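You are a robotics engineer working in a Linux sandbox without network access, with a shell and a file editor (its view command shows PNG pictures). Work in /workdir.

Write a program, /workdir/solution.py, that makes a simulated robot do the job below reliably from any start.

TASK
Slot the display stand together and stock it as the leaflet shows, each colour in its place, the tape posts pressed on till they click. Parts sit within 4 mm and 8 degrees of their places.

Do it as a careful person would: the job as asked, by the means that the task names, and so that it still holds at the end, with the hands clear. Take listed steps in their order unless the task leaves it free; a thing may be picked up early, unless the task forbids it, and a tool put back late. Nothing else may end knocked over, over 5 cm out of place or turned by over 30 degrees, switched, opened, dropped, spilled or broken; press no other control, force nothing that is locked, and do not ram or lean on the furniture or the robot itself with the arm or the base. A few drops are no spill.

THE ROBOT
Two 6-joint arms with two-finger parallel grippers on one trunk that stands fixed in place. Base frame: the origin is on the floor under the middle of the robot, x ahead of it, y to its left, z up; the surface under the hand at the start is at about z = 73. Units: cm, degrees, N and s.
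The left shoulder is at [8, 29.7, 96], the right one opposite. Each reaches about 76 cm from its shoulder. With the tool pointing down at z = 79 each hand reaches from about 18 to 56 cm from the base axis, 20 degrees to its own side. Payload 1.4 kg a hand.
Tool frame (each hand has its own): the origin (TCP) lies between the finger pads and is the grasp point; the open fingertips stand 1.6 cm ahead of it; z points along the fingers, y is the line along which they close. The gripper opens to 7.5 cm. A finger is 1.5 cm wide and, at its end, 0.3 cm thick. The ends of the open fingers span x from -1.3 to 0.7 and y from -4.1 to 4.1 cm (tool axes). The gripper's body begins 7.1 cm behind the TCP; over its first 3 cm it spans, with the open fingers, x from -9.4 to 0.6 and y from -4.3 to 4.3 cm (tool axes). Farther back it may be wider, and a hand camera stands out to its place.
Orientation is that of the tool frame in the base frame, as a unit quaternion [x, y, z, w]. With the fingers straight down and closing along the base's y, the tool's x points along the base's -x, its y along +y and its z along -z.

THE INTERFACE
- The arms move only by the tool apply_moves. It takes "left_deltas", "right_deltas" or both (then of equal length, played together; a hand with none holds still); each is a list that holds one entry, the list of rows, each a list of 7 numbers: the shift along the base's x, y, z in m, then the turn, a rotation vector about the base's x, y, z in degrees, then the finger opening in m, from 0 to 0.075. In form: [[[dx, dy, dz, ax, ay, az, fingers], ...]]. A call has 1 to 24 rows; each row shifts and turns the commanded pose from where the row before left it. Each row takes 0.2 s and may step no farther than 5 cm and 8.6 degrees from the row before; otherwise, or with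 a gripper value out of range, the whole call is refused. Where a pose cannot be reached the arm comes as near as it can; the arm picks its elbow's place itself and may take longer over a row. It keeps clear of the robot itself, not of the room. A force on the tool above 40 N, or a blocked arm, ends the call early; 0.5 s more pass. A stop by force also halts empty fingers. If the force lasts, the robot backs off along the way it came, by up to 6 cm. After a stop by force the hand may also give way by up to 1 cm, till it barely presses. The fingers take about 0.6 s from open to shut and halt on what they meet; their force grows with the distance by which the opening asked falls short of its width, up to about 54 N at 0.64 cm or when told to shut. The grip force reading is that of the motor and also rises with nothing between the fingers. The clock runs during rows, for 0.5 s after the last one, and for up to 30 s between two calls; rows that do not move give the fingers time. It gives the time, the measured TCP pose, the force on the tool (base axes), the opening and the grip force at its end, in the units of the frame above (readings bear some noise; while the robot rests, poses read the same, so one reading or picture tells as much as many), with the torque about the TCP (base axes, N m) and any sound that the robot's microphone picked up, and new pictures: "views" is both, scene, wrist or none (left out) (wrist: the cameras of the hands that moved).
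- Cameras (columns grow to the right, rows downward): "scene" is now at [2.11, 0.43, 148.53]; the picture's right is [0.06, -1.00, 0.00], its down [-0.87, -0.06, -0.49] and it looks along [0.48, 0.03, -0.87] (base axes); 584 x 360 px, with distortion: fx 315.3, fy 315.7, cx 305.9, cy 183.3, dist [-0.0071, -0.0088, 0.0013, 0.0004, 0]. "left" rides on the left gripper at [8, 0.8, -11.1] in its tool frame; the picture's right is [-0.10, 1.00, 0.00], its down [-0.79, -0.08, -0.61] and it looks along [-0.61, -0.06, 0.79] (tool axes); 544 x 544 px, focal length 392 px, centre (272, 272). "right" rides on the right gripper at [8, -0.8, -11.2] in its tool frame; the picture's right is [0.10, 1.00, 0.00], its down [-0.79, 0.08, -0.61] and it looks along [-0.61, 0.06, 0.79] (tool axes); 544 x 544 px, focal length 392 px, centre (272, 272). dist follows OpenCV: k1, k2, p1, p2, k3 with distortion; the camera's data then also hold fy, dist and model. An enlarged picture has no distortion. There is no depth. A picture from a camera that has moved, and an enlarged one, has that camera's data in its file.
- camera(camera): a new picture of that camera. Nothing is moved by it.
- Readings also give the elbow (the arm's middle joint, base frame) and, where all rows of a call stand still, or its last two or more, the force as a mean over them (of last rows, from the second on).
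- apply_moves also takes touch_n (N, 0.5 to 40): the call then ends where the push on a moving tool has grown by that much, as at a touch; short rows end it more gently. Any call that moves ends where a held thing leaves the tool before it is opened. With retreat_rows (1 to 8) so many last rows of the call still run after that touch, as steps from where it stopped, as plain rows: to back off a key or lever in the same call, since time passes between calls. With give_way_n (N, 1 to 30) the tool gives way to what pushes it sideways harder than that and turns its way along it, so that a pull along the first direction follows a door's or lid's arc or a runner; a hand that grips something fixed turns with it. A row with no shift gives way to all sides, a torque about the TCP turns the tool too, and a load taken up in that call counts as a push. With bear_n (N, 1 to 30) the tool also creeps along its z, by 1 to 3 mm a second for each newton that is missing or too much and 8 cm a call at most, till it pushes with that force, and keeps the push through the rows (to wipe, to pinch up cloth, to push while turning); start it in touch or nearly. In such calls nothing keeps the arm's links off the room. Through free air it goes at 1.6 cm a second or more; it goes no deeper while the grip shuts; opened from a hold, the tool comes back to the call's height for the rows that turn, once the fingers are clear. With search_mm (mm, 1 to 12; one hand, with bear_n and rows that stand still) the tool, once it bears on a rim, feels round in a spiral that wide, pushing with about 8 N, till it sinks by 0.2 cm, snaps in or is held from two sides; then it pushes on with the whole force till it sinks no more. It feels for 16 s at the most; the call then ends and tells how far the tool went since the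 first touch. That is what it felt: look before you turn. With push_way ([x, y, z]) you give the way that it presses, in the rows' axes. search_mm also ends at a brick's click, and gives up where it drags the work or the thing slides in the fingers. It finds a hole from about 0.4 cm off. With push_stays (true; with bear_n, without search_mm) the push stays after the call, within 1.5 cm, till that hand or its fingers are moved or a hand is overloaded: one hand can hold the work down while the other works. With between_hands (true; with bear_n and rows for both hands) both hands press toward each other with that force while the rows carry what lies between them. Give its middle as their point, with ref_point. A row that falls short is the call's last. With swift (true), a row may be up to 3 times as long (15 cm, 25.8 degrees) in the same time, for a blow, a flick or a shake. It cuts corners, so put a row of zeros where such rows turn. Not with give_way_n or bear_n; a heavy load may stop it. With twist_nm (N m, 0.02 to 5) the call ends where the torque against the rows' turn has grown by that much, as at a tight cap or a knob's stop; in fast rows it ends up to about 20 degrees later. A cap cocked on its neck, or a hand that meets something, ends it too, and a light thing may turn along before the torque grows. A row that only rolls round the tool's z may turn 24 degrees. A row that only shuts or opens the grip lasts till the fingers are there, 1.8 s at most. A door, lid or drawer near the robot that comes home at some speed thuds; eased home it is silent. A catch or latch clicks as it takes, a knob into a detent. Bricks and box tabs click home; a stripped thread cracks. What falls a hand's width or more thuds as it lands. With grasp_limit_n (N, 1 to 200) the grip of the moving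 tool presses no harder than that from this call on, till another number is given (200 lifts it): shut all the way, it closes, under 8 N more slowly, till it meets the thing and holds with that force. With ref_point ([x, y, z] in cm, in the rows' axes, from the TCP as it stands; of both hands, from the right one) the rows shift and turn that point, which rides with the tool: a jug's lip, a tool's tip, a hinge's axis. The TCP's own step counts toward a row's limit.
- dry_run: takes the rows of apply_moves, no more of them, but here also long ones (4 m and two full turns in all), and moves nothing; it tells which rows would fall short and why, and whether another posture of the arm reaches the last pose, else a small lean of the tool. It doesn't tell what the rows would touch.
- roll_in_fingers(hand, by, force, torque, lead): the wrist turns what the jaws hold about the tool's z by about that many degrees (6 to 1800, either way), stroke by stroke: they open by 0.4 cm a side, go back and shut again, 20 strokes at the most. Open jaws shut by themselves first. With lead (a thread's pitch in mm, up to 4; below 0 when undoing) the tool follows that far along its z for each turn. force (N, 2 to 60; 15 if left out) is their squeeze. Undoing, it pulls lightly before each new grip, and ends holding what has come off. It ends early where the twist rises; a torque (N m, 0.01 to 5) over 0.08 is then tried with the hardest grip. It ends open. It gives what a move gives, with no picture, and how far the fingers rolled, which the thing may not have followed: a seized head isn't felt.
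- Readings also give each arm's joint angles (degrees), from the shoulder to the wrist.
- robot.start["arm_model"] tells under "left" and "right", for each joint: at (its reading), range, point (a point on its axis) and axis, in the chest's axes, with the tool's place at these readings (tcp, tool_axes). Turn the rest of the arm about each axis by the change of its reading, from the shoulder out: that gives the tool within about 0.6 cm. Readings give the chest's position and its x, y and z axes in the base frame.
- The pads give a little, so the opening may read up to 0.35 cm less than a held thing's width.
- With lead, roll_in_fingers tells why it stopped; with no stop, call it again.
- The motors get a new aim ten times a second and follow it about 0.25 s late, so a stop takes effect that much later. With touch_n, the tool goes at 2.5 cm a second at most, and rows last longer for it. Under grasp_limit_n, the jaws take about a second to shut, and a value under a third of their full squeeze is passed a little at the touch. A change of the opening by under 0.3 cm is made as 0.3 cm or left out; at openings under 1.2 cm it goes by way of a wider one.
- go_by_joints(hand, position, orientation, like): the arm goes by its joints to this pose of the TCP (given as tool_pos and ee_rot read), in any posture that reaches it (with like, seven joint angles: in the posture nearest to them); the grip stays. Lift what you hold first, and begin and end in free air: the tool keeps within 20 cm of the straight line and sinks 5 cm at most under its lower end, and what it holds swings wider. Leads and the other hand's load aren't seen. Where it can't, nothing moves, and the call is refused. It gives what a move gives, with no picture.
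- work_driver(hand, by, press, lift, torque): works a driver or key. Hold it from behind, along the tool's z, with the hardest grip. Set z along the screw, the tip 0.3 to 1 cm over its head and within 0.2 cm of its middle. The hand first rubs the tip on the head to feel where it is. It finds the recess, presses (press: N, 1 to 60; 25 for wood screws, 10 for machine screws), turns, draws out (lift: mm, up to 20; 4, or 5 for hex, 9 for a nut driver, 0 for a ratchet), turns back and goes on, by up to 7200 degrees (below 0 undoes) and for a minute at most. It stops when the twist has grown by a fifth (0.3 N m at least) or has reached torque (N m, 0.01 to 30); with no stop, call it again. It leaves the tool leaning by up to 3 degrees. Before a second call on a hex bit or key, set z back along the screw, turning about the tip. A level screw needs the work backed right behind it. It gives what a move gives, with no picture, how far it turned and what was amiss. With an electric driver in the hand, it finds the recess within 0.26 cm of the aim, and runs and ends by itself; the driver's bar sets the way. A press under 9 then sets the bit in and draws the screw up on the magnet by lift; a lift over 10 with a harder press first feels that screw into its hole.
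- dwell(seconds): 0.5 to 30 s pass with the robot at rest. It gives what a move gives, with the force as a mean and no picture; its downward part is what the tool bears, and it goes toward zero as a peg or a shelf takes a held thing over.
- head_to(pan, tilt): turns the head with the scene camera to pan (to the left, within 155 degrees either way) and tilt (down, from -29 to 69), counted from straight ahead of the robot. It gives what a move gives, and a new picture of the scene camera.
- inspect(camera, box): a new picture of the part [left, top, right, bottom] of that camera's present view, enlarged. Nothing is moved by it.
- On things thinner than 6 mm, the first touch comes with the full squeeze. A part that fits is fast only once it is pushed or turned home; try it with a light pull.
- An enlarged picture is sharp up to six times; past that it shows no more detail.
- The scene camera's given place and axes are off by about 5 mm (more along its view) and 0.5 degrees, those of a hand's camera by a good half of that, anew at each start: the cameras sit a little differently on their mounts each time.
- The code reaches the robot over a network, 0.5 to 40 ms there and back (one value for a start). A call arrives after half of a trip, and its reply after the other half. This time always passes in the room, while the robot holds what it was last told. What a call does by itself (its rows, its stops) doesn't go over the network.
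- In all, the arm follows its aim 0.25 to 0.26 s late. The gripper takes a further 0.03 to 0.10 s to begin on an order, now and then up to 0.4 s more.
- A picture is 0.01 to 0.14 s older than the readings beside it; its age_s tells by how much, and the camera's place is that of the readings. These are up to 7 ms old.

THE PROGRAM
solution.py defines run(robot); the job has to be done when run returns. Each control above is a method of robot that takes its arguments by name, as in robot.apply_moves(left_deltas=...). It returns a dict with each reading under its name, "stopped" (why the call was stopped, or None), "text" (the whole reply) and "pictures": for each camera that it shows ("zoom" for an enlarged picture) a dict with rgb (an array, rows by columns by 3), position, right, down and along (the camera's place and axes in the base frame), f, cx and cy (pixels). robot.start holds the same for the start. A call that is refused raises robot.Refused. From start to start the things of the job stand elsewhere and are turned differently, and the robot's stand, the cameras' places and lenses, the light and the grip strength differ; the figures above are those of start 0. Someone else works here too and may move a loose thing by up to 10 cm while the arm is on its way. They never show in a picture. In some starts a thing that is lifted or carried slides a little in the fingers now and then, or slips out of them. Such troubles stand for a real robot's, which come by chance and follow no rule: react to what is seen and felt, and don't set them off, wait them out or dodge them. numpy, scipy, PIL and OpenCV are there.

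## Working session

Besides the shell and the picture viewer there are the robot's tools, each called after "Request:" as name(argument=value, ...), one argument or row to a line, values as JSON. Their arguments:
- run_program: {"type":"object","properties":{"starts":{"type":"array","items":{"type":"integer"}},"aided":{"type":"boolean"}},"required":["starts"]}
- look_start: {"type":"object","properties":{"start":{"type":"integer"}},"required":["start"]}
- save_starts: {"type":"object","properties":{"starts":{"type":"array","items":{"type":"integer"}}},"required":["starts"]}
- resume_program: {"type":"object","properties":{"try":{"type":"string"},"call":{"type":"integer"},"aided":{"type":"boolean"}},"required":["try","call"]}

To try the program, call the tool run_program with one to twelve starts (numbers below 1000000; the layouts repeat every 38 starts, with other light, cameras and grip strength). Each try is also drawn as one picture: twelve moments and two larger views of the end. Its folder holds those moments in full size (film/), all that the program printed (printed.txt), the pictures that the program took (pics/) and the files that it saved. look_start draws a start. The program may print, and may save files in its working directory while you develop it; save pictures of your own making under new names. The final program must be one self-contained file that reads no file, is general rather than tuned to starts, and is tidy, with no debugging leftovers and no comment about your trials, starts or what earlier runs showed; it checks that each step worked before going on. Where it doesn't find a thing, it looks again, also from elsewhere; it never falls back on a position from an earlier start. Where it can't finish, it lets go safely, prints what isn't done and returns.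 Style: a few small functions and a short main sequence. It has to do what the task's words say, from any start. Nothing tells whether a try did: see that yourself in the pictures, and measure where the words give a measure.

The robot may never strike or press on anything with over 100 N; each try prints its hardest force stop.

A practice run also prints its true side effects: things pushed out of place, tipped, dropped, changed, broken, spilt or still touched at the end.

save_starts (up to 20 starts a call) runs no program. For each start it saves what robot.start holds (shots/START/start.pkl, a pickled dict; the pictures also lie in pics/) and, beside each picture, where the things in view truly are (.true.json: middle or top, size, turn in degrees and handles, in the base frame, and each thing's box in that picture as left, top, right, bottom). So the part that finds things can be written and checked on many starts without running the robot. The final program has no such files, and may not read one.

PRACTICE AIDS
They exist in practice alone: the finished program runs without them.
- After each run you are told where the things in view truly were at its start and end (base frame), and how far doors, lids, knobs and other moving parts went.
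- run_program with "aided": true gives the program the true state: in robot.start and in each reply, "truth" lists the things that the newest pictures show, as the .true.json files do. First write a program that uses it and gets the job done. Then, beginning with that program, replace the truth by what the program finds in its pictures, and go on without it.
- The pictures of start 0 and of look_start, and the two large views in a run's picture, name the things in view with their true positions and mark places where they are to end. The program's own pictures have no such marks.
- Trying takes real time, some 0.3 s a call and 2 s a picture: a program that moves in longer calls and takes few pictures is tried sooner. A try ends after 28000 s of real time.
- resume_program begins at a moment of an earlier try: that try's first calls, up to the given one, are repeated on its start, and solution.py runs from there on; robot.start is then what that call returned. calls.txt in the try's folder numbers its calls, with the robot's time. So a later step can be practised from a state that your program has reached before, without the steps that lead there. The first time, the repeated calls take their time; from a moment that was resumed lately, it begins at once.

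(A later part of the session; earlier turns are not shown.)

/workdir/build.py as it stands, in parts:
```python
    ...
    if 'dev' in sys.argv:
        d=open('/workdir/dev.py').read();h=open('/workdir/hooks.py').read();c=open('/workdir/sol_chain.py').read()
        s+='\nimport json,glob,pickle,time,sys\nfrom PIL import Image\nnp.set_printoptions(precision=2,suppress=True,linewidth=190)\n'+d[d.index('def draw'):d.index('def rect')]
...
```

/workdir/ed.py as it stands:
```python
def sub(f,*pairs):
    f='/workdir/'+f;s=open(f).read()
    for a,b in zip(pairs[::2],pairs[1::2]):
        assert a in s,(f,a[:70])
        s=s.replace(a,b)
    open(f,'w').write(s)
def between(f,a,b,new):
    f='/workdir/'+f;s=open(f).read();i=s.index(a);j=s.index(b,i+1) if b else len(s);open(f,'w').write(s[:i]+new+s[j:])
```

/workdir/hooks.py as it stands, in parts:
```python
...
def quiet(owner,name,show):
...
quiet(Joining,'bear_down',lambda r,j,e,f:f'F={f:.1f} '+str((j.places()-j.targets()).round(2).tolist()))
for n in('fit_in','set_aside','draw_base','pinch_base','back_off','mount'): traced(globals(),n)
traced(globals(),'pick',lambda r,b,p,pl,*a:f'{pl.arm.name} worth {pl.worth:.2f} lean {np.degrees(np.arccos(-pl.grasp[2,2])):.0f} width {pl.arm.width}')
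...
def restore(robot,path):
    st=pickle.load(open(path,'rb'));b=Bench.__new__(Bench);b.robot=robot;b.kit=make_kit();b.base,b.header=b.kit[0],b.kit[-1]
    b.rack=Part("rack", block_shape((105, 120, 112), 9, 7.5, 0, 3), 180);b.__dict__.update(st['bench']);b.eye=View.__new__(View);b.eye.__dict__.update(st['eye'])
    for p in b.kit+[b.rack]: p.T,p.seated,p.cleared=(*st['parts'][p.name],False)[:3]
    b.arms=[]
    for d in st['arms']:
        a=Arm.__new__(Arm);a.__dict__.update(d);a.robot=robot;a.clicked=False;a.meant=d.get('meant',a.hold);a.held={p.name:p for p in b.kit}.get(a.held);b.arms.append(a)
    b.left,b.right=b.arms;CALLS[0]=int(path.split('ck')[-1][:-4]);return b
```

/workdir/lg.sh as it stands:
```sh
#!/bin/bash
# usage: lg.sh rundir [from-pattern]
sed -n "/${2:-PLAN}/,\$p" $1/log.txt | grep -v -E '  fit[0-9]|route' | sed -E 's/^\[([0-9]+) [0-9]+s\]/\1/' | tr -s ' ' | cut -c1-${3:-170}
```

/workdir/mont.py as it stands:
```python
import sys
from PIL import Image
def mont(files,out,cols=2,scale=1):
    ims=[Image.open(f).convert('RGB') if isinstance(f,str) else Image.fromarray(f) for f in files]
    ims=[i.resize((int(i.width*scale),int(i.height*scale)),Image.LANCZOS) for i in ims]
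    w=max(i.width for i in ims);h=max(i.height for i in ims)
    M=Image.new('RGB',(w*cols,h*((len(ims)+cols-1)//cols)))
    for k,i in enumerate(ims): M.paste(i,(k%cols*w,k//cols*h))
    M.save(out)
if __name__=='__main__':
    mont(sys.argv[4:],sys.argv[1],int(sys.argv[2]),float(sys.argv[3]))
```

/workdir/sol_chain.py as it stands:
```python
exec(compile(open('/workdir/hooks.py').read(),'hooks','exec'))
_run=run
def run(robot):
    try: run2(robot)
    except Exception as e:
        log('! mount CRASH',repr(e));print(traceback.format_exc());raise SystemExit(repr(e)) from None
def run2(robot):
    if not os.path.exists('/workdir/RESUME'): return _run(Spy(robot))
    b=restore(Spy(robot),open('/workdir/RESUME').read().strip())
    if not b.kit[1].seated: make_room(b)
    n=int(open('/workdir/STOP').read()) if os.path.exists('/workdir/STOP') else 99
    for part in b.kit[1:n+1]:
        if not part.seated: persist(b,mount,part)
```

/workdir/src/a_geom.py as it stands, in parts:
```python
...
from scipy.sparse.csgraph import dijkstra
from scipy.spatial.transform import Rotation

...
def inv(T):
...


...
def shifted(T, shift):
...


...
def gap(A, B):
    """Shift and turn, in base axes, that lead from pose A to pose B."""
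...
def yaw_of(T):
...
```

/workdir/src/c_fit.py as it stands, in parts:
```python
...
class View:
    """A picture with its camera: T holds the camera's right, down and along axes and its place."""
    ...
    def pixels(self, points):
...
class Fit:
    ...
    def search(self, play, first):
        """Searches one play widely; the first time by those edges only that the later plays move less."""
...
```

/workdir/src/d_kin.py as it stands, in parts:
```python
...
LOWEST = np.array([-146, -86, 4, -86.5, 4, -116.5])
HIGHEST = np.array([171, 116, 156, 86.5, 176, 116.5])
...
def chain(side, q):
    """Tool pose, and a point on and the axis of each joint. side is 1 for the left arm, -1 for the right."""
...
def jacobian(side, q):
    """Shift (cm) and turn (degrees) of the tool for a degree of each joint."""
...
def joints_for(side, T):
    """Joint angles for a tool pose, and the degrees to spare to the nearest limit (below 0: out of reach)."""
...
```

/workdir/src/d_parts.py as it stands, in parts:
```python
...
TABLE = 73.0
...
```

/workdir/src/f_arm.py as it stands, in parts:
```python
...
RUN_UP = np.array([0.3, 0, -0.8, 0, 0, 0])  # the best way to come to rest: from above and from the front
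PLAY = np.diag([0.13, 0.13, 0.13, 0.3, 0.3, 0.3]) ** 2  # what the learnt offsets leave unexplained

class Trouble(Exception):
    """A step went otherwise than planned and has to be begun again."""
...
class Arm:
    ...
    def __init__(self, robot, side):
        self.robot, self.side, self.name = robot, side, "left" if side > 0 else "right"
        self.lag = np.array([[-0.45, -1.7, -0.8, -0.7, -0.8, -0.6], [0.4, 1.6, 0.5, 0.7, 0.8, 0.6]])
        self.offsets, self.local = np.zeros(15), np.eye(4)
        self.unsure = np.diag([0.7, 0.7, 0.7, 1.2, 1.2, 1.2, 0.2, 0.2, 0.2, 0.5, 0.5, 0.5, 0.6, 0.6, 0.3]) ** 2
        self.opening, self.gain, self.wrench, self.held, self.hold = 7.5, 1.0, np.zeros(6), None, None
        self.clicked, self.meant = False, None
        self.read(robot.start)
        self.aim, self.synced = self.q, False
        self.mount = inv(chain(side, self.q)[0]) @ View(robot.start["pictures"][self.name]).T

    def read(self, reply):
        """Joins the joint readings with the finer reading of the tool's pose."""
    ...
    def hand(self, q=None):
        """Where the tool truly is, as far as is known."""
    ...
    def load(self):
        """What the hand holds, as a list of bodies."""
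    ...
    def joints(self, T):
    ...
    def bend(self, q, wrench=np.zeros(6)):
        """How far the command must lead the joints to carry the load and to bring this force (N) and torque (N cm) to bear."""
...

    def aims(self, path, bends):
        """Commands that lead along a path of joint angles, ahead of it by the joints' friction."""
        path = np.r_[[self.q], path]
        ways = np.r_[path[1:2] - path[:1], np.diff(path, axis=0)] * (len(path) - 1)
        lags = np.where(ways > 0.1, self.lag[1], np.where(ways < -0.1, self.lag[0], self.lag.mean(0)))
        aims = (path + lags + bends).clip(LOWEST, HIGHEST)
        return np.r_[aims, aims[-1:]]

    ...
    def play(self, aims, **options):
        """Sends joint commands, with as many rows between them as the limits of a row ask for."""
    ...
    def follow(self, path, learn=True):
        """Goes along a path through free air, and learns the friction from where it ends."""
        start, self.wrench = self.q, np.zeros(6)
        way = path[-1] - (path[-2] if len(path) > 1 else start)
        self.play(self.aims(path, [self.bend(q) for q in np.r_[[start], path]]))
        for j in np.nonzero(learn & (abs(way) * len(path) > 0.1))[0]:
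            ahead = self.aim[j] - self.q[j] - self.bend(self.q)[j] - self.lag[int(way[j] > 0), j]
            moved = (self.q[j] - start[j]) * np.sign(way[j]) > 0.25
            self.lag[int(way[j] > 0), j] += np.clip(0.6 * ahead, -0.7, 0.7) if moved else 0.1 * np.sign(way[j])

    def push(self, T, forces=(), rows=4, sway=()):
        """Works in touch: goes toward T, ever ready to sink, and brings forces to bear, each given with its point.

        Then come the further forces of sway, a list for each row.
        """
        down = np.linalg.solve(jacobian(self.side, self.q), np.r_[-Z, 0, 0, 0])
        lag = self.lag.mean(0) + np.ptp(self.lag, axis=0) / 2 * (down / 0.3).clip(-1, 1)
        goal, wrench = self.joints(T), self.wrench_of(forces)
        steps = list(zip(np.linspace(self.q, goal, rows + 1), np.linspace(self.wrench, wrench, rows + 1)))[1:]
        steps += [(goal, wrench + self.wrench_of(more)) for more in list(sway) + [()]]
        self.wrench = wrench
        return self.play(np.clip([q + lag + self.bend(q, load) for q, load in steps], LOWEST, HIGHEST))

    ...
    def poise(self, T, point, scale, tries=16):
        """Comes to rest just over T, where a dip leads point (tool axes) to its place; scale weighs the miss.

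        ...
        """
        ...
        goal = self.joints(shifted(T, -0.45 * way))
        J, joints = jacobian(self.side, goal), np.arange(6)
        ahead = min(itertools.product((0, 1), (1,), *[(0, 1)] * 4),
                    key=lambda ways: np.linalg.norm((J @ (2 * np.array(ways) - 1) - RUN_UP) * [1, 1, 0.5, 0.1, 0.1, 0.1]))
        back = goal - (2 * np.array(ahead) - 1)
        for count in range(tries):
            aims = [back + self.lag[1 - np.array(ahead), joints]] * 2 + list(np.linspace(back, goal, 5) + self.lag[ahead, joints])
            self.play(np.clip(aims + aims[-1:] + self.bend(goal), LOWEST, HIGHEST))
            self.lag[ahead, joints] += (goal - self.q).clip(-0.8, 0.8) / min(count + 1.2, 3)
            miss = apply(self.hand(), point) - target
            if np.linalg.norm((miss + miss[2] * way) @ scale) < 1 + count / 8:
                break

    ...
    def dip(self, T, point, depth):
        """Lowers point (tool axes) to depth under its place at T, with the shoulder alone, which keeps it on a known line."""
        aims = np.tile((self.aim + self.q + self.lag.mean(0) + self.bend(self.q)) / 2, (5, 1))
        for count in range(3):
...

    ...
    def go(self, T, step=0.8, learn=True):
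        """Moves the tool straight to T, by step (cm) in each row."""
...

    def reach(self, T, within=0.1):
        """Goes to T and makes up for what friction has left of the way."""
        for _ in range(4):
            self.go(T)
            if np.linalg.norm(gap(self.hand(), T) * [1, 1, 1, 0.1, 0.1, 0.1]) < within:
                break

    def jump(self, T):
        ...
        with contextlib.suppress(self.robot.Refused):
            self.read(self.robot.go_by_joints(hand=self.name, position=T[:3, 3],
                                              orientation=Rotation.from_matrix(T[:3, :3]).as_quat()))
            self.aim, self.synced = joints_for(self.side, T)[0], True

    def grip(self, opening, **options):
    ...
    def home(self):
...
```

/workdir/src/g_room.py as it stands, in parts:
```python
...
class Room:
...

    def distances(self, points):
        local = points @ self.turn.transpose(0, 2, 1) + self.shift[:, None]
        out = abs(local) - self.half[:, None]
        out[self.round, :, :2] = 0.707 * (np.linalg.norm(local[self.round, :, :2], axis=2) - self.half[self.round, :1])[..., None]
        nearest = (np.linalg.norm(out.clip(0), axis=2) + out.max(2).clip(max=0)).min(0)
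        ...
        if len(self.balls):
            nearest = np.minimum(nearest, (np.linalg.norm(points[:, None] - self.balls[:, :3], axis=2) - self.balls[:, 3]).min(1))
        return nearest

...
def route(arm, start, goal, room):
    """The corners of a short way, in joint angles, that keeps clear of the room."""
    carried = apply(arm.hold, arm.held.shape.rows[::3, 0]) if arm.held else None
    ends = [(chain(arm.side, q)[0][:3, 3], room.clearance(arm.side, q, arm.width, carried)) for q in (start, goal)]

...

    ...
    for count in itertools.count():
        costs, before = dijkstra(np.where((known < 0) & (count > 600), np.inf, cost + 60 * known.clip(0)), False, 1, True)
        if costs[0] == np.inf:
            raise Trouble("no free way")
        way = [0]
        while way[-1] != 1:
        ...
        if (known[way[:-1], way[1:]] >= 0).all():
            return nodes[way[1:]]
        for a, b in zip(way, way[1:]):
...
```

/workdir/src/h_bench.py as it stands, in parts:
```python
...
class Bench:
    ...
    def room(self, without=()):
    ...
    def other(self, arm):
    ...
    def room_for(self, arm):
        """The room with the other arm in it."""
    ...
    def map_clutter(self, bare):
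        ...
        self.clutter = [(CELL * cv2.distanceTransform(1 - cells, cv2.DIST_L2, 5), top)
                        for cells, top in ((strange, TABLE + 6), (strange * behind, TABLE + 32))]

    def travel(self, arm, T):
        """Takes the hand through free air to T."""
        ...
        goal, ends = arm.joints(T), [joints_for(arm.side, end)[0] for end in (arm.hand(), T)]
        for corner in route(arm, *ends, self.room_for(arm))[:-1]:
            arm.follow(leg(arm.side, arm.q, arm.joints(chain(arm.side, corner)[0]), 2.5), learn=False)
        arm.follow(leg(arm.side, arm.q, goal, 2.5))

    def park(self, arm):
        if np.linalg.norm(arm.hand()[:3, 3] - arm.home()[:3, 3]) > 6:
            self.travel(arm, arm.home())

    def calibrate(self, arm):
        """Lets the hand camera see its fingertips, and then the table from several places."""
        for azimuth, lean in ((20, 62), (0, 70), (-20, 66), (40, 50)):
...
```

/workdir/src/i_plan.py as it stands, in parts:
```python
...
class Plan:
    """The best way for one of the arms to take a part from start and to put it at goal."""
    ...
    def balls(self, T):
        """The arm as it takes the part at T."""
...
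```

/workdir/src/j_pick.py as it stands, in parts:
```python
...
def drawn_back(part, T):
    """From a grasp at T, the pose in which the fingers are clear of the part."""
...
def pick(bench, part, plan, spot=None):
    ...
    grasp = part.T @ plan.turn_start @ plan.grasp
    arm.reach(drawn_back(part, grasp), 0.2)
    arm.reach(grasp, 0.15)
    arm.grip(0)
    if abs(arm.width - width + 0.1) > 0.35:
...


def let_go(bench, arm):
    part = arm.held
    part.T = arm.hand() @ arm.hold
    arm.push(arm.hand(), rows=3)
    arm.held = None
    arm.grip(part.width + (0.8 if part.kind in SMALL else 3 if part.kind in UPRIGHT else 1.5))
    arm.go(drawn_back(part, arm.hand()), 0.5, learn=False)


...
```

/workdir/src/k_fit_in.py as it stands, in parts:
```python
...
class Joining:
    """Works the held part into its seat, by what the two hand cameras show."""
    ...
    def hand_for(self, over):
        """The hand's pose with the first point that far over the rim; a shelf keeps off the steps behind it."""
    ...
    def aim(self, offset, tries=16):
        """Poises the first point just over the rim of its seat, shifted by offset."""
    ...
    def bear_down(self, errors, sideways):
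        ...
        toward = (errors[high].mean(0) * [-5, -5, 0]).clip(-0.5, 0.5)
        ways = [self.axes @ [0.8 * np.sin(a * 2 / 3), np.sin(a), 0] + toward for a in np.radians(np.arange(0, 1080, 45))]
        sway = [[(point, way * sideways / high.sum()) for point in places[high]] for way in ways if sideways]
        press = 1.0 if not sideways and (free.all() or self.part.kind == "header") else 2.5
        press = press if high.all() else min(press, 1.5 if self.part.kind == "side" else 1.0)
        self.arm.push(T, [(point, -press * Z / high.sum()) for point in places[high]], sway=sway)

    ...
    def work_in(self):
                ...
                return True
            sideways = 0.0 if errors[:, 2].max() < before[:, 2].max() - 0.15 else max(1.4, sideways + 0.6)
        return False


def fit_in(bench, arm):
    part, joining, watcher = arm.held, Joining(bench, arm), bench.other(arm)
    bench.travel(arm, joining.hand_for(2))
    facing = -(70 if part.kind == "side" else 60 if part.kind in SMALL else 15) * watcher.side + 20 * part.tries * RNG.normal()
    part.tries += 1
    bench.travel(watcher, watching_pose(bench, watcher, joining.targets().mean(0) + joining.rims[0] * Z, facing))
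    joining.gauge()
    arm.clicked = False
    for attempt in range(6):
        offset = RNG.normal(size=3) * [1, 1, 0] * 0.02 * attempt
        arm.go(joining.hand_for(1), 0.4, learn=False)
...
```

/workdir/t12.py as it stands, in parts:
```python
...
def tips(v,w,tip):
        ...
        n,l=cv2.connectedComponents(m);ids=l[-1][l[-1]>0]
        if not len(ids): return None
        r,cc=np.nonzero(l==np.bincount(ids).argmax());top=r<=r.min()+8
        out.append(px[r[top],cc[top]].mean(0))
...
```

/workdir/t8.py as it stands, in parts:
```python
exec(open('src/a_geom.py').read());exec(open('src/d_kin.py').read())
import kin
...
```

```bash
cd /workdir; cat > /tmp/t.py <<'E'
import os;os.chdir('/tmp')
exec(open('/workdir/dev.py').read());import re
np.set_printoptions(precision=1,suppress=True,linewidth=200)
for d in sys.argv[1:]:
  print(d)
  fs=sorted(glob.glob(f'/workdir/runs/{d}/ck*.pkl'),key=lambda f:int(re.search(r'ck(\d+)',f)[1]))
  for f in fs[::4]:
    st=pickle.load(open(f,'rb'));print(f.split('/')[-1],*[f"{gap(chain(a['side'],a['q'])[0],chain(a['side'],a['aim'])[0])}" for a in st['arms']])
E
python3 /tmp/t.py 045_start25 045_start31 045_start35; grep -c go_by_joints runs/045_start{25,31,35}/calls.txt; sed -n '900p' runs/045_start25/calls.txt | cut -c1-400
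```

```text
045_start25
ck33.pkl [ 0.1 -0.1  0.   0.8 -0.9 -0.4] [-0.2  0.8 -0.1  0.6 -0.2  0.7]
ck128.pkl [-0.1  0.2  0.8  1.1 -1.2 -0.2] [-0.1 -0.1  0.7 -1.1 -0.9  0.7]
ck224.pkl [-0.5 -0.4  0.1 -0.7 -0.4 -0.2] [-0.4  0.6 -0.2  0.2  0.8 -1.3]
ck390.pkl [-0.6 -0.4  0.1 -0.6 -0.7 -0.7] [-0.1 -0.4  0.9 -1.7 -0.1 -1.3]
ck578.pkl [-0.5 -0.4 -0.1 -0.8 -0.8 -0.6] [-0.5  0.4 -0.2  0.4  0.8 -1.5]
ck796.pkl [-0.8 -0.   0.3 -0.3  0.5  0.9] [-0.   0.5 -0.   1.2 -0.5  0.4]
ck963.pkl [-0.3 -0.   0.1 -0.8 -0.7 -0.5] [ 0.1 -0.1  0.6 -0.9  0.1 -1.4]
ck1116.pkl [-0.5  0.6  0.6  1.2 -0.   1.2] [ 0.  -0.2  0.4  0.1  0.4 -1.8]
045_start31
ck33.pkl [-0.3 -0.5  0.2 -0.6 -0.5 -0.7] [-0.3  0.6 -0.   0.9 -0.3  0.5]
ck126.pkl [-0.2  0.4  0.9  1.4 -0.2  1.4] [ 0.1  0.   1.  -1.  -1.   0.6]
ck265.pkl [ 0.1  0.1  0.8  1.2 -1.3 -1. ] [-0.2 -0.1  0.9 -1.5  0.2 -1. ]
ck457.pkl [-0.4  0.2 -0.2  1.2  0.1  0.9] [-0.3  0.8  0.1  0.3  0.5 -0.9]
ck628.pkl [-0.6 -0.1 -0.2  0.1  0.5  1. ] [-0.1  0.8  0.1  0.6 -0.4  0.7]
ck818.pkl [-0.3  0.1  0.3  0.6 -1.  -0.8] [ 0.1 -0.2  0.   0.2  0.4 -0.9]
ck979.pkl [-0.5 -0.4 -0.2  0.1 -0.9 -0.7] [ 0.  -0.1  0.1  0.1  0.6 -1.2]
045_start35
ck33.pkl [-0.2 -0.8  0.  -0.8 -0.4 -0.6] [-0.2  0.8 -0.1  0.7 -0.5  0.7]
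ck118.pkl [-0.3  0.2  0.9  1.4 -0.1  1.6] [ 0.1 -0.2  0.6 -0.8 -1.   1.3]
ck215.pkl [-0.3 -0.   0.9  1.5  0.1  1.2] [-0.8  0.7 -0.2  0.5  0.9 -1.2]
ck379.pkl [-0.4 -0.6 -0.1 -0.6 -0.  -0.9] [-0.4 -0.1  0.8 -1.7  0.1 -1.2]
ck595.pkl [-0.6 -0.3  0.   0.4  1.   1. ] [-0.2  1.2 -0.4  0.5 -0.5  0.3]
ck730.pkl [-0.5  0.3 -0.1  1.6  0.6  0.9] [ 0.   0.8 -0.   1.  -0.6  0.4]
runs/045_start25/calls.txt:2
runs/045_start31/calls.txt:2
runs/045_start35/calls.txt:3
900 1593.0 s apply_moves
```

```bash
cd /workdir; python3 - <<'E'
from ed import *
sub('src/f_arm.py',
'''        self.lag = np.array([[-0.45, -1.7, -0.8, -0.7, -0.8, -0.6], [0.4, 1.6, 0.5, 0.7, 0.8, 0.6]])
''','''        self.sag, self.friction = np.zeros(6), FRICTION.copy()
''',
'''PLAY = np.diag(''','''FRICTION = np.array([0.35, 1.35, 0.8, 0.8, 0.85, 0.75])  # degrees by which a moving joint trails its command
PLAY = np.diag(''',
'''        lags = np.where(ways > 0.1, self.lag[1], np.where(ways < -0.1, self.lag[0], self.lag.mean(0)))
        aims = (path + lags + bends).clip(LOWEST, HIGHEST)
''','''        aims = (path + self.lead(np.sign(ways) * (abs(ways) > 0.1)) + bends).clip(LOWEST, HIGHEST)
''',
'''    def aims(self, path, bends):''','''    def lead(self, ways):
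        """How far the command must lead joints that turn these ways (-1 to 1)."""
        return self.sag + ways * self.friction

    def aims(self, path, bends):''',
'''        for j in np.nonzero(learn & (abs(way) * len(path) > 0.1))[0]:
            ahead = self.aim[j] - self.q[j] - self.bend(self.q)[j] - self.lag[int(way[j] > 0), j]
            moved = (self.q[j] - start[j]) * np.sign(way[j]) > 0.25
            self.lag[int(way[j] > 0), j] += np.clip(0.6 * ahead, -0.7, 0.7) if moved else 0.1 * np.sign(way[j])
''','''        ways = np.sign(way) * (abs(way) * len(path) > 0.1) * learn
        most = np.where((self.q - start) * ways > 0.25, 0.7, 0.2) * abs(ways)
        missing = (0.6 * (path[-1] - self.q)).clip(-most, most)
        self.sag = self.sag + 0.6 * missing
        self.friction = (self.friction + 0.4 * missing * ways).clip(0.65 * FRICTION, 1.35 * FRICTION)
''',
'''        lag = self.lag.mean(0) + np.ptp(self.lag, axis=0) / 2 * (down / 0.3).clip(-1, 1)
''','''        lag = self.lead((down / 0.3).clip(-1, 1))
''',
'''        J, joints = jacobian(self.side, goal), np.arange(6)
        ahead = min(itertools.product((0, 1), (1,), *[(0, 1)] * 4),
                    key=lambda ways: np.linalg.norm((J @ (2 * np.array(ways) - 1) - RUN_UP) * [1, 1, 0.5, 0.1, 0.1, 0.1]))
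        back = goal - (2 * np.array(ahead) - 1)
        for count in range(tries):
            aims = [back + self.lag[1 - np.array(ahead), joints]] * 2 + list(np.linspace(back, goal, 5) + self.lag[ahead, joints])
            self.play(np.clip(aims + aims[-1:] + self.bend(goal), LOWEST, HIGHEST))
            self.lag[ahead, joints] += (goal - self.q).clip(-0.8, 0.8) / min(count + 1.2, 3)
''','''        J = jacobian(self.side, goal)
        ways = np.array(min(itertools.product((-1, 1), (1,), *[(-1, 1)] * 4),
                            key=lambda ways: np.linalg.norm((J @ ways - RUN_UP) * [1, 1, 0.5, 0.1, 0.1, 0.1])))
        for count in range(tries):
            aims = [goal - ways + self.lead(-ways)] * 2 + list(np.linspace(goal - ways, goal, 5) + self.lead(ways))
            self.play(np.clip(aims + aims[-1:] + self.bend(goal), LOWEST, HIGHEST))
            self.sag = self.sag + (goal - self.q).clip(-0.8, 0.8) / min(count + 1.2, 3)
''',
'self.aim + self.q + self.lag.mean(0) + self.bend(self.q)','self.aim + self.q + self.sag + self.bend(self.q)',
'''        for _ in range(4):
            self.go(T)
            if np.linalg.norm(gap(self.hand(), T) * [1, 1, 1, 0.1, 0.1, 0.1]) < within:
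                break
''','''        for count in range(7):
            self.go(T)
            if np.linalg.norm(gap(self.hand(), T) * [1, 1, 0.7, 0.1, 0.1, 0.1]) < within * (1 + count / 4):
                return
        raise Trouble("the hand is held up")
''','def reach(self, T, within=0.1):','def reach(self, T, within=0.2):',
'''            self.read(self.robot.go_by_joints(hand=self.name, position=T[:3, 3],
                                              orientation=Rotation.from_matrix(T[:3, :3]).as_quat()))
            self.aim, self.synced = joints_for(self.side, T)[0], True
''','''            q, turned = joints_for(self.side, T)[0], Rotation.from_matrix(T[:3, :3]).as_quat()
            self.read(self.robot.go_by_joints(hand=self.name, position=T[:3, 3], orientation=turned, like=np.insert(q, 2, 0)))
            self.aim, self.sag, self.synced = q, np.zeros(6), True
''')
sub('src/h_bench.py','''            self.travel(arm, arm.home())

''','''            self.travel(arm, arm.home())
            arm.synced = False

''','(strange, TABLE + 6)','(strange, TABLE + 10.5)')
sub('src/j_pick.py','''    arm.reach(drawn_back(part, grasp), 0.2)
    arm.reach(grasp, 0.15)
''','''    arm.reach(drawn_back(part, grasp))
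    arm.reach(grasp)
''')
sub('src/g_room.py','(np.linalg.norm(points[:, None] - self.balls[:, :3], axis=2) - self.balls[:, 3]).min(1))','(cdist(points, self.balls[:, :3]) - self.balls[:, 3]).min(1))',
'''    def distances(self, points):
''','''    def distances(self, points):
        if len(points) > 1000:
            return np.concatenate([self.distances(some) for some in np.array_split(points, len(points) // 500)])
''')
sub('src/a_geom.py','from scipy.spatial.transform','from scipy.spatial.distance import cdist\nfrom scipy.spatial.transform')
sub('src/m_main.py','''    fit_in(bench, arm)
    bench.park(bench.other(arm))
    let_go(bench, arm)
    part.seated = True
''','''    fit_in(bench, arm)
    part.seated = True
    try:
        bench.park(bench.other(arm))
    finally:
        let_go(bench, arm)
''')
sub('src/j_pick.py','''    part.T = arm.hand() @ arm.hold
    arm.push(arm.hand(), rows=3)
    arm.held = None
''','''    part.T = arm.hand() @ arm.hold
    with contextlib.suppress(Trouble):
        arm.push(arm.hand(), rows=3)
    arm.held = None
''')
sub('src/k_fit_in.py','''        ways = [self.axes @ [0.8 * np.sin(a * 2 / 3), np.sin(a), 0] + toward for a in np.radians(np.arange(0, 1080, 45))]
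''','''        across = 0.15 if self.part.kind == "header" else 1
        ways = [self.axes @ ([0.8 * np.sin(a * 2 / 3), np.sin(a), 0] + toward @ self.axes) * [1, across, 0]
                for a in np.radians(np.arange(0, 1080, 45))]
'''.replace('self.axes @ ([0.8 * np.sin(a * 2 / 3), np.sin(a), 0] + toward @ self.axes) * [1, across, 0]','self.axes @ (([0.8 * np.sin(a * 2 / 3), np.sin(a), 0] + toward @ self.axes) * [1, across, 0])'),
'''        press = 1.0 if not sideways and (free.all() or self.part.kind == "header") else 2.5
        press = press if high.all() else min(press, 1.5 if self.part.kind == "side" else 1.0)
''','''        press = 1.0 if not sideways and free.all() else 2.5
        press = press if high.all() else min(press, 1.5 if self.part.kind == "side" else 1.0)
        press = 0.6 if self.part.kind == "header" and rims.any() else press
''',
'''            sideways = 0.0 if errors[:, 2].max() < before[:, 2].max() - 0.15 else max(1.4, sideways + 0.6)
''','''            sideways = 0.0 if errors[:, 2].max() < before[:, 2].max() - 0.15 else max(1.4, sideways + 0.6)
            if sideways and errors[:, 2].max() > self.rims[-1] + 0.8:
                break
''','for attempt in range(6):\n        offset','for attempt in range(8):\n        offset')
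sub('hooks.py',"a.robot=robot;","a.robot=robot;a.sag=d.get('sag',np.zeros(6));a.friction=d.get('friction',FRICTION);a.synced=False;")
sub('hooks.py',"for n in('fit_in',","quiet(Arm,'reach',lambda r,a,T,*w:gap(a.hand(),T).round(2))\nfor n in('fit_in',")
E
cat > /tmp/t.py <<'E'
import os;os.chdir('/tmp')
exec(open('/workdir/hooks.py').read())
b=restore(None,'/workdir/runs/045_start25/ck497.pkl')
part=b.kit[5];room=b.room([part]);plan=Plan(b.arms,part,part.T,b.base.T@part.seat,room,room);arm=plan.arm
print(b.base.T[:3,3],yaw_of(b.base.T),part.T[:3,3],yaw_of(part.T))
arm.q=arm.joints(shifted(part.T@plan.turn_start@plan.grasp,5*Z));arm.held=part;arm.meant=arm.hold=inv(plan.turn_goal@plan.grasp);arm.width=4.9
j=Joining(b,arm);room=b.room_for(arm)
for k in range(8):
    t=time.time()
    try: w=route(arm,*[joints_for(arm.side,T)[0] for T in (arm.hand(),j.hand_for(2))],room);print([chain(arm.side,q)[0][:3,3].round(0).tolist() for q in w],time.time()-t)
    except Trouble as e: print(e,time.time()-t)
E
python3 /tmp/t.py
```

```text
[45.52 -5.24 73.  ] 6.433020927164371 [ 61.38 -23.36  73.  ] -0.06776528925036635
[[57.0, -29.0, 89.0], [52.0, -23.0, 102.0], [47.0, -8.0, 97.0], [49.0, -6.0, 89.0]] 3.112902879714966
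[[47.0, -32.0, 95.0], [36.0, -13.0, 93.0], [49.0, -6.0, 89.0]] 3.241436243057251
[[43.0, -27.0, 97.0], [41.0, -25.0, 100.0], [43.0, -10.0, 93.0], [49.0, -6.0, 89.0]] 3.2561254501342773
[[48.0, -28.0, 90.0], [41.0, -26.0, 97.0], [47.0, -8.0, 91.0], [49.0, -6.0, 89.0]] 2.465487480163574
[[47.0, -31.0, 92.0], [40.0, -24.0, 95.0], [47.0, -8.0, 91.0], [49.0, -6.0, 89.0]] 3.150508403778076
[[50.0, -28.0, 101.0], [47.0, -8.0, 97.0], [49.0, -6.0, 89.0]] 2.70523738861084
[[51.0, -24.0, 101.0], [47.0, -8.0, 97.0], [49.0, -6.0, 89.0]] 1.1757845878601074
[[52.0, -30.0, 95.0], [42.0, -24.0, 92.0], [47.0, -8.0, 91.0], [49.0, -6.0, 89.0]] 3.1790826320648193
```

```bash
cd /workdir; python3 - <<'E'
from ed import *
sub('src/g_room.py','(count > 600)','(count > 1500)','''            raise Trouble("no free way")
''','''            return None
''','keeps clear of the room."""\n    carried','keeps clear of the room; None if none was found."""\n    carried')
sub('src/h_bench.py','''        for corner in route(arm, *ends, self.room_for(arm))[:-1]:
''','''        if not (way := route(arm, *ends, self.room_for(arm)) or route(arm, *ends, self.room_for(arm))):
            raise Trouble("no free way")
        for corner in way[:-1]:
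''')
sub('src/g_room.py','return nodes[way[1:]]','return list(nodes[way[1:]])')
sub('hooks.py','for q in w],','for q in w or ()],')
E
cp sol_chain.py solution.py; echo /workdir/runs/045_start28/ck321.pkl > RESUME; echo 3 > STOP
```

```text
(no output)
```

Request:
resume_program(
  try="045_start28",
  call=321,
)

```text
start 28: the program crashed; ended at 685 s after 68 calls; force stops 0; side effects: cr rack was pushed out of place; picture: runs/046_start28/film.png
truly, at the start (base frame, cm): stand base middle [61.5, -0.5, 73.9], turned -90.0 degrees; stepped side middle [67.2, 27.8, 83.5], turned -89.0 degrees; stepped side middle [67.3, 22.8, 83.5], turned -89.0 degrees; header sign middle [66.9, 17.8, 76.4], turned 1.0 degrees; stand shelf middle [57.9, -29.1, 73.5], turned -1.0 degrees; stand shelf middle [60.9, -36.4, 73.5], turned 3.0 degrees; stand shelf middle [60.4, -17.7, 74.0], turned 3.0 degrees; washi tape roll middle [40.3, -23.6, 73.7], turned 79.0 degrees; flower stamp middle [44.2, 8.0, 74.2], turned -49.0 degrees; washi tape roll middle [41.7, -31.9, 73.7], turned 104.0 degrees; flower stamp middle [42.4, 24.6, 74.2], turned 149.0 degrees; washi tape roll middle [38.1, -3.2, 73.7], turned 72.0 degrees; flower stamp middle [54.4, 28.8, 74.2], turned 85.0 degrees; glitter jar middle [38.0, 9.2, 74.9], turned 82.0 degrees; glitter jar middle [44.6, 19.1, 74.9], turned 92.0 degrees; glitter jar middle [39.6, 15.3, 74.9], turned -51.0 degrees
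truly, at the end (base frame, cm): stand base middle [44.6, 4.5, 73.9], turned -75.0 degrees; stepped side middle [42.5, 14.2, 83.5], turned -75.0 degrees; stepped side middle [47.6, -4.6, 83.5], turned -75.0 degrees; header sign middle [66.9, 17.8, 76.4], turned 1.0 degrees; stand shelf middle [59.5, -11.8, 73.5], turned 15.0 degrees; stand shelf middle [63.3, -15.9, 73.5], turned 15.0 degrees; stand shelf middle [60.0, -6.4, 74.0], turned 15.0 degrees; washi tape roll middle [40.3, -23.6, 73.7], turned 79.0 degrees; flower stamp middle [44.1, 32.7, 74.2], turned 5.0 degrees; washi tape roll middle [41.7, -31.9, 73.7], turned 104.0 degrees; flower stamp middle [42.4, 24.6, 74.2], turned 149.0 degrees; washi tape roll middle [38.0, -39.5, 73.7], turned -59.0 degrees; flower stamp middle [54.4, 28.8, 74.2], turned 85.0 degrees; glitter jar middle [38.0, 32.5, 74.9], turned 148.0 degrees; glitter jar middle [44.6, 19.1, 74.9], turned 92.0 degrees; glitter jar middle [39.1, 16.8, 74.9], turned -59.0 degrees
Traceback (most recent call last):
  File "solution.py", line 4, in run
    try: run2(robot)
         ~~~~^^^^^^^
  File "solution.py", line 13, in run2
    if not part.seated: persist(b,mount,part)
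                        ~~~~~~~^^^^^^^^^^^^^^
  File "/workdir/src/m_main.py", line 19, in persist
    step(bench, *args)
    ~~~~^^^^^^^^^^^^^^
  File "hooks", line 42, in g
  File "/workdir/src/m_main.py", line 52, in mount
    pick(bench, part, Plan(bench.arms, part, part.T, bench.base.T @ part.seat, room, room))
    ~~~~^^^^^^^^^^^^^^^^^^^^^^^^^^^^^^^^^^^^^^^^^^^^^^^^^^^^^^^^^^^^^^^^^^^^^^^^^^^^^^^^^^^
  File "hooks", line 42, in g
  File "/workdir/src/j_pick.py", line 34, in pick
    arm.reach(grasp)
    ~~~~~~~~~^^^^^^^
  File "hooks", line 58, in g
  File "/workdir/src/f_arm.py", line 192, in reach
    raise Trouble("the hand is held up")
<run_path>.Trouble: the hand is held up

Trouble('the hand is held up')
```

```bash
cd /workdir; ./lg.sh runs/046_start28 "mount white" 150; grep route runs/046_start28/log.txt | head -3
```

```text
321 > mount white shelf
321 > pick white shelf
325 ! pick Trouble the white shelf isn't where it was
325 ! mount Trouble the white shelf isn't where it was
325 > back_off
334 look 8s white shelf [ 0.7 2.4 -15.3] pink shelf [ 0.8 3.6 -19.3] stock 0.00
334 > mount white shelf
334 > pick white shelf
338 ! pick Trouble the white shelf isn't where it was
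338 ! mount Trouble the white shelf isn't where it was
338 > back_off
346 look 10s base [-0.1 0.4 0.9] white shelf [ 0.8 6.7 22. ] pink shelf [ 0.9 8.1 22.1] yellow shelf [0.4 2.9 2.9] stock 0.00
346 > mount white shelf
346 > pick white shelf
350 ! pick Trouble the white shelf isn't where it was
350 ! mount Trouble the white shelf isn't where it was
350 > back_off
358 look 10s base [-0.4 1.7 3.1] white shelf [0.5 2.4 3.1] pink shelf [0.7 2.5 3.1] yellow shelf [0.2 2.4 3.1] stock 0.00
358 > mount white shelf
358 > pick white shelf
362 ! pick Trouble the white shelf isn't where it was
362 ! mount Trouble the white shelf isn't where it was
362 > back_off
370 look 13s base [-1.8 4.5 5.8] white shelf [-0.5 5.9 5.8] pink shelf [-0.1 6.2 5.8] yellow shelf [-1. 6. 5.9] green jar [-0.6 1.5 0. ] OFF left side
370 > mount white shelf
370 > pick white shelf
377 < reach 3 [-0.13 -0.05 -0.18 -0.06 0.25 -0.01]
384 ! pick Trouble the hand is held up
384 ! mount Trouble the hand is held up
384 > back_off
389 look 5s OFF left side [-0. -0. -0. -2.8 -1. 0. ] stock 0.00
389 ! mount CRASH Trouble('the hand is held up')
[322 229s]   route right [[57.0, -29.0, 77.0]] 0.1s
[326 237s]   route right [[15.0, -54.0, 98.0]] 0.1s
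[335 245s]   route right [[58.0, -27.0, 77.0]] 0.1s
```

```bash
cd /workdir; cat > /tmp/t.py <<'E'
import os;os.chdir('/tmp')
exec(open('/workdir/hooks.py').read())
b=restore(None,'/workdir/runs/045_start28/ck321.pkl')
vs=[View(load(f),b.gain) for f in sorted(glob.glob('/workdir/runs/045_start28/pics/*zoom.png'))[:4]]
v=vs[2];im=v.rgb.clip(0,255).astype(np.uint8)
im=cv2.resize(im,None,fx=2,fy=2,interpolation=cv2.INTER_CUBIC)
for x,y in((50,-44),(50,-55)):
  for h in range(0,17,2):
    p=(v.pixels(np.array([x,y,73.+h]))*2).astype(int);cv2.circle(im,tuple(p),2,(255,0,0),-1);cv2.putText(im,str(h),tuple(p+[4,0]),0,.4,(255,255,255))
Image.fromarray(im[300:,500:]).save('/tmp/b.png')
E
python3 /tmp/t.py; ls runs/045_start28/pics | grep right.png | tr '\n' ' '; python3 mont.py /tmp/a.png 2 1 /tmp/b.png runs/045_start28/pics/000_right.png
```

```text
000_right.png 026_right.png 027_right.png 030_right.png 032_right.png 043_right.png 053_right.png 073_right.png 089_right.png 190_right.png 199_right.png 235_right.png 278_right.png 284_right.png 293_right.png 297_right.png 326_right.png 333_right.png 340_right.png 344_right.png 348_right.png 363_right.png 374_right.png 392_right.png 411_right.png 428_right.png 
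```

View /tmp/a.png

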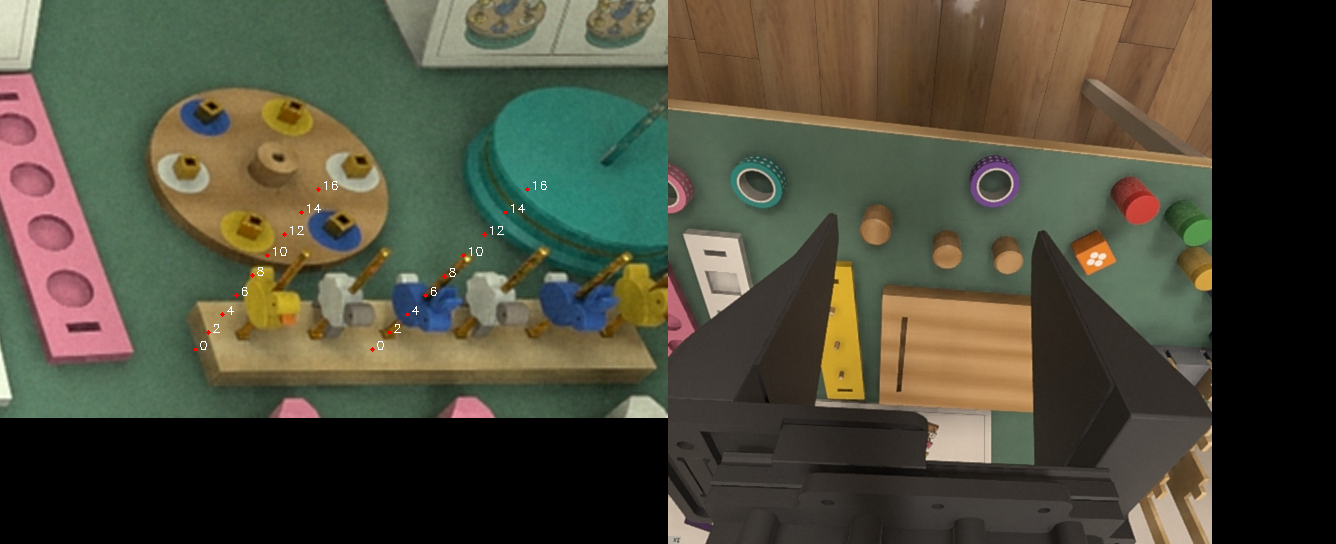

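```bash
cd /workdir && ls && wc -l src/*.py && free -m && nproc
```

```text
RESUME
STOP
__pycache__
bak
build.py
dev.py
ed.py
fake.py
hd.sh
hooks.py
kin.py
kin0.py
lg.sh
mont.py
o1.txt
o2.txt
old_arm_test.py
pics
plot.py
pr.py
runs
shots
sol_chain.py
sol_fit1.py
solution.py
src
st.py
start0
summ.py
t1.py
t10.py
t11.py
t12.py
t13.py
t14.py
t15.py
t16.py
t17.py
t18.py
t19.py
t2.py
t20.py
t21.py
t22.py
t23.py
t24.py
t25.py
t26.py
t27.py
t28.py
t29.py
t3.py
t30.py
t4.py
t5.py
t6.py
t7.py
t8.py
t9.py
util.py
   67 src/a_geom.py
  287 src/c_fit.py
   55 src/d_kin.py
  105 src/d_parts.py
   82 src/e_survey.py
  271 src/f_arm.py
  109 src/g_room.py
  148 src/h_bench.py
  138 src/i_plan.py
  110 src/j_pick.py
  195 src/k_fit_in.py
   55 src/l_check.py
   95 src/m_main.py
 1717 total
               total        used        free      shared  buff/cache   available
Mem:            3984         372        3419          13         439        3612
Swap:              0           0           0
2
```

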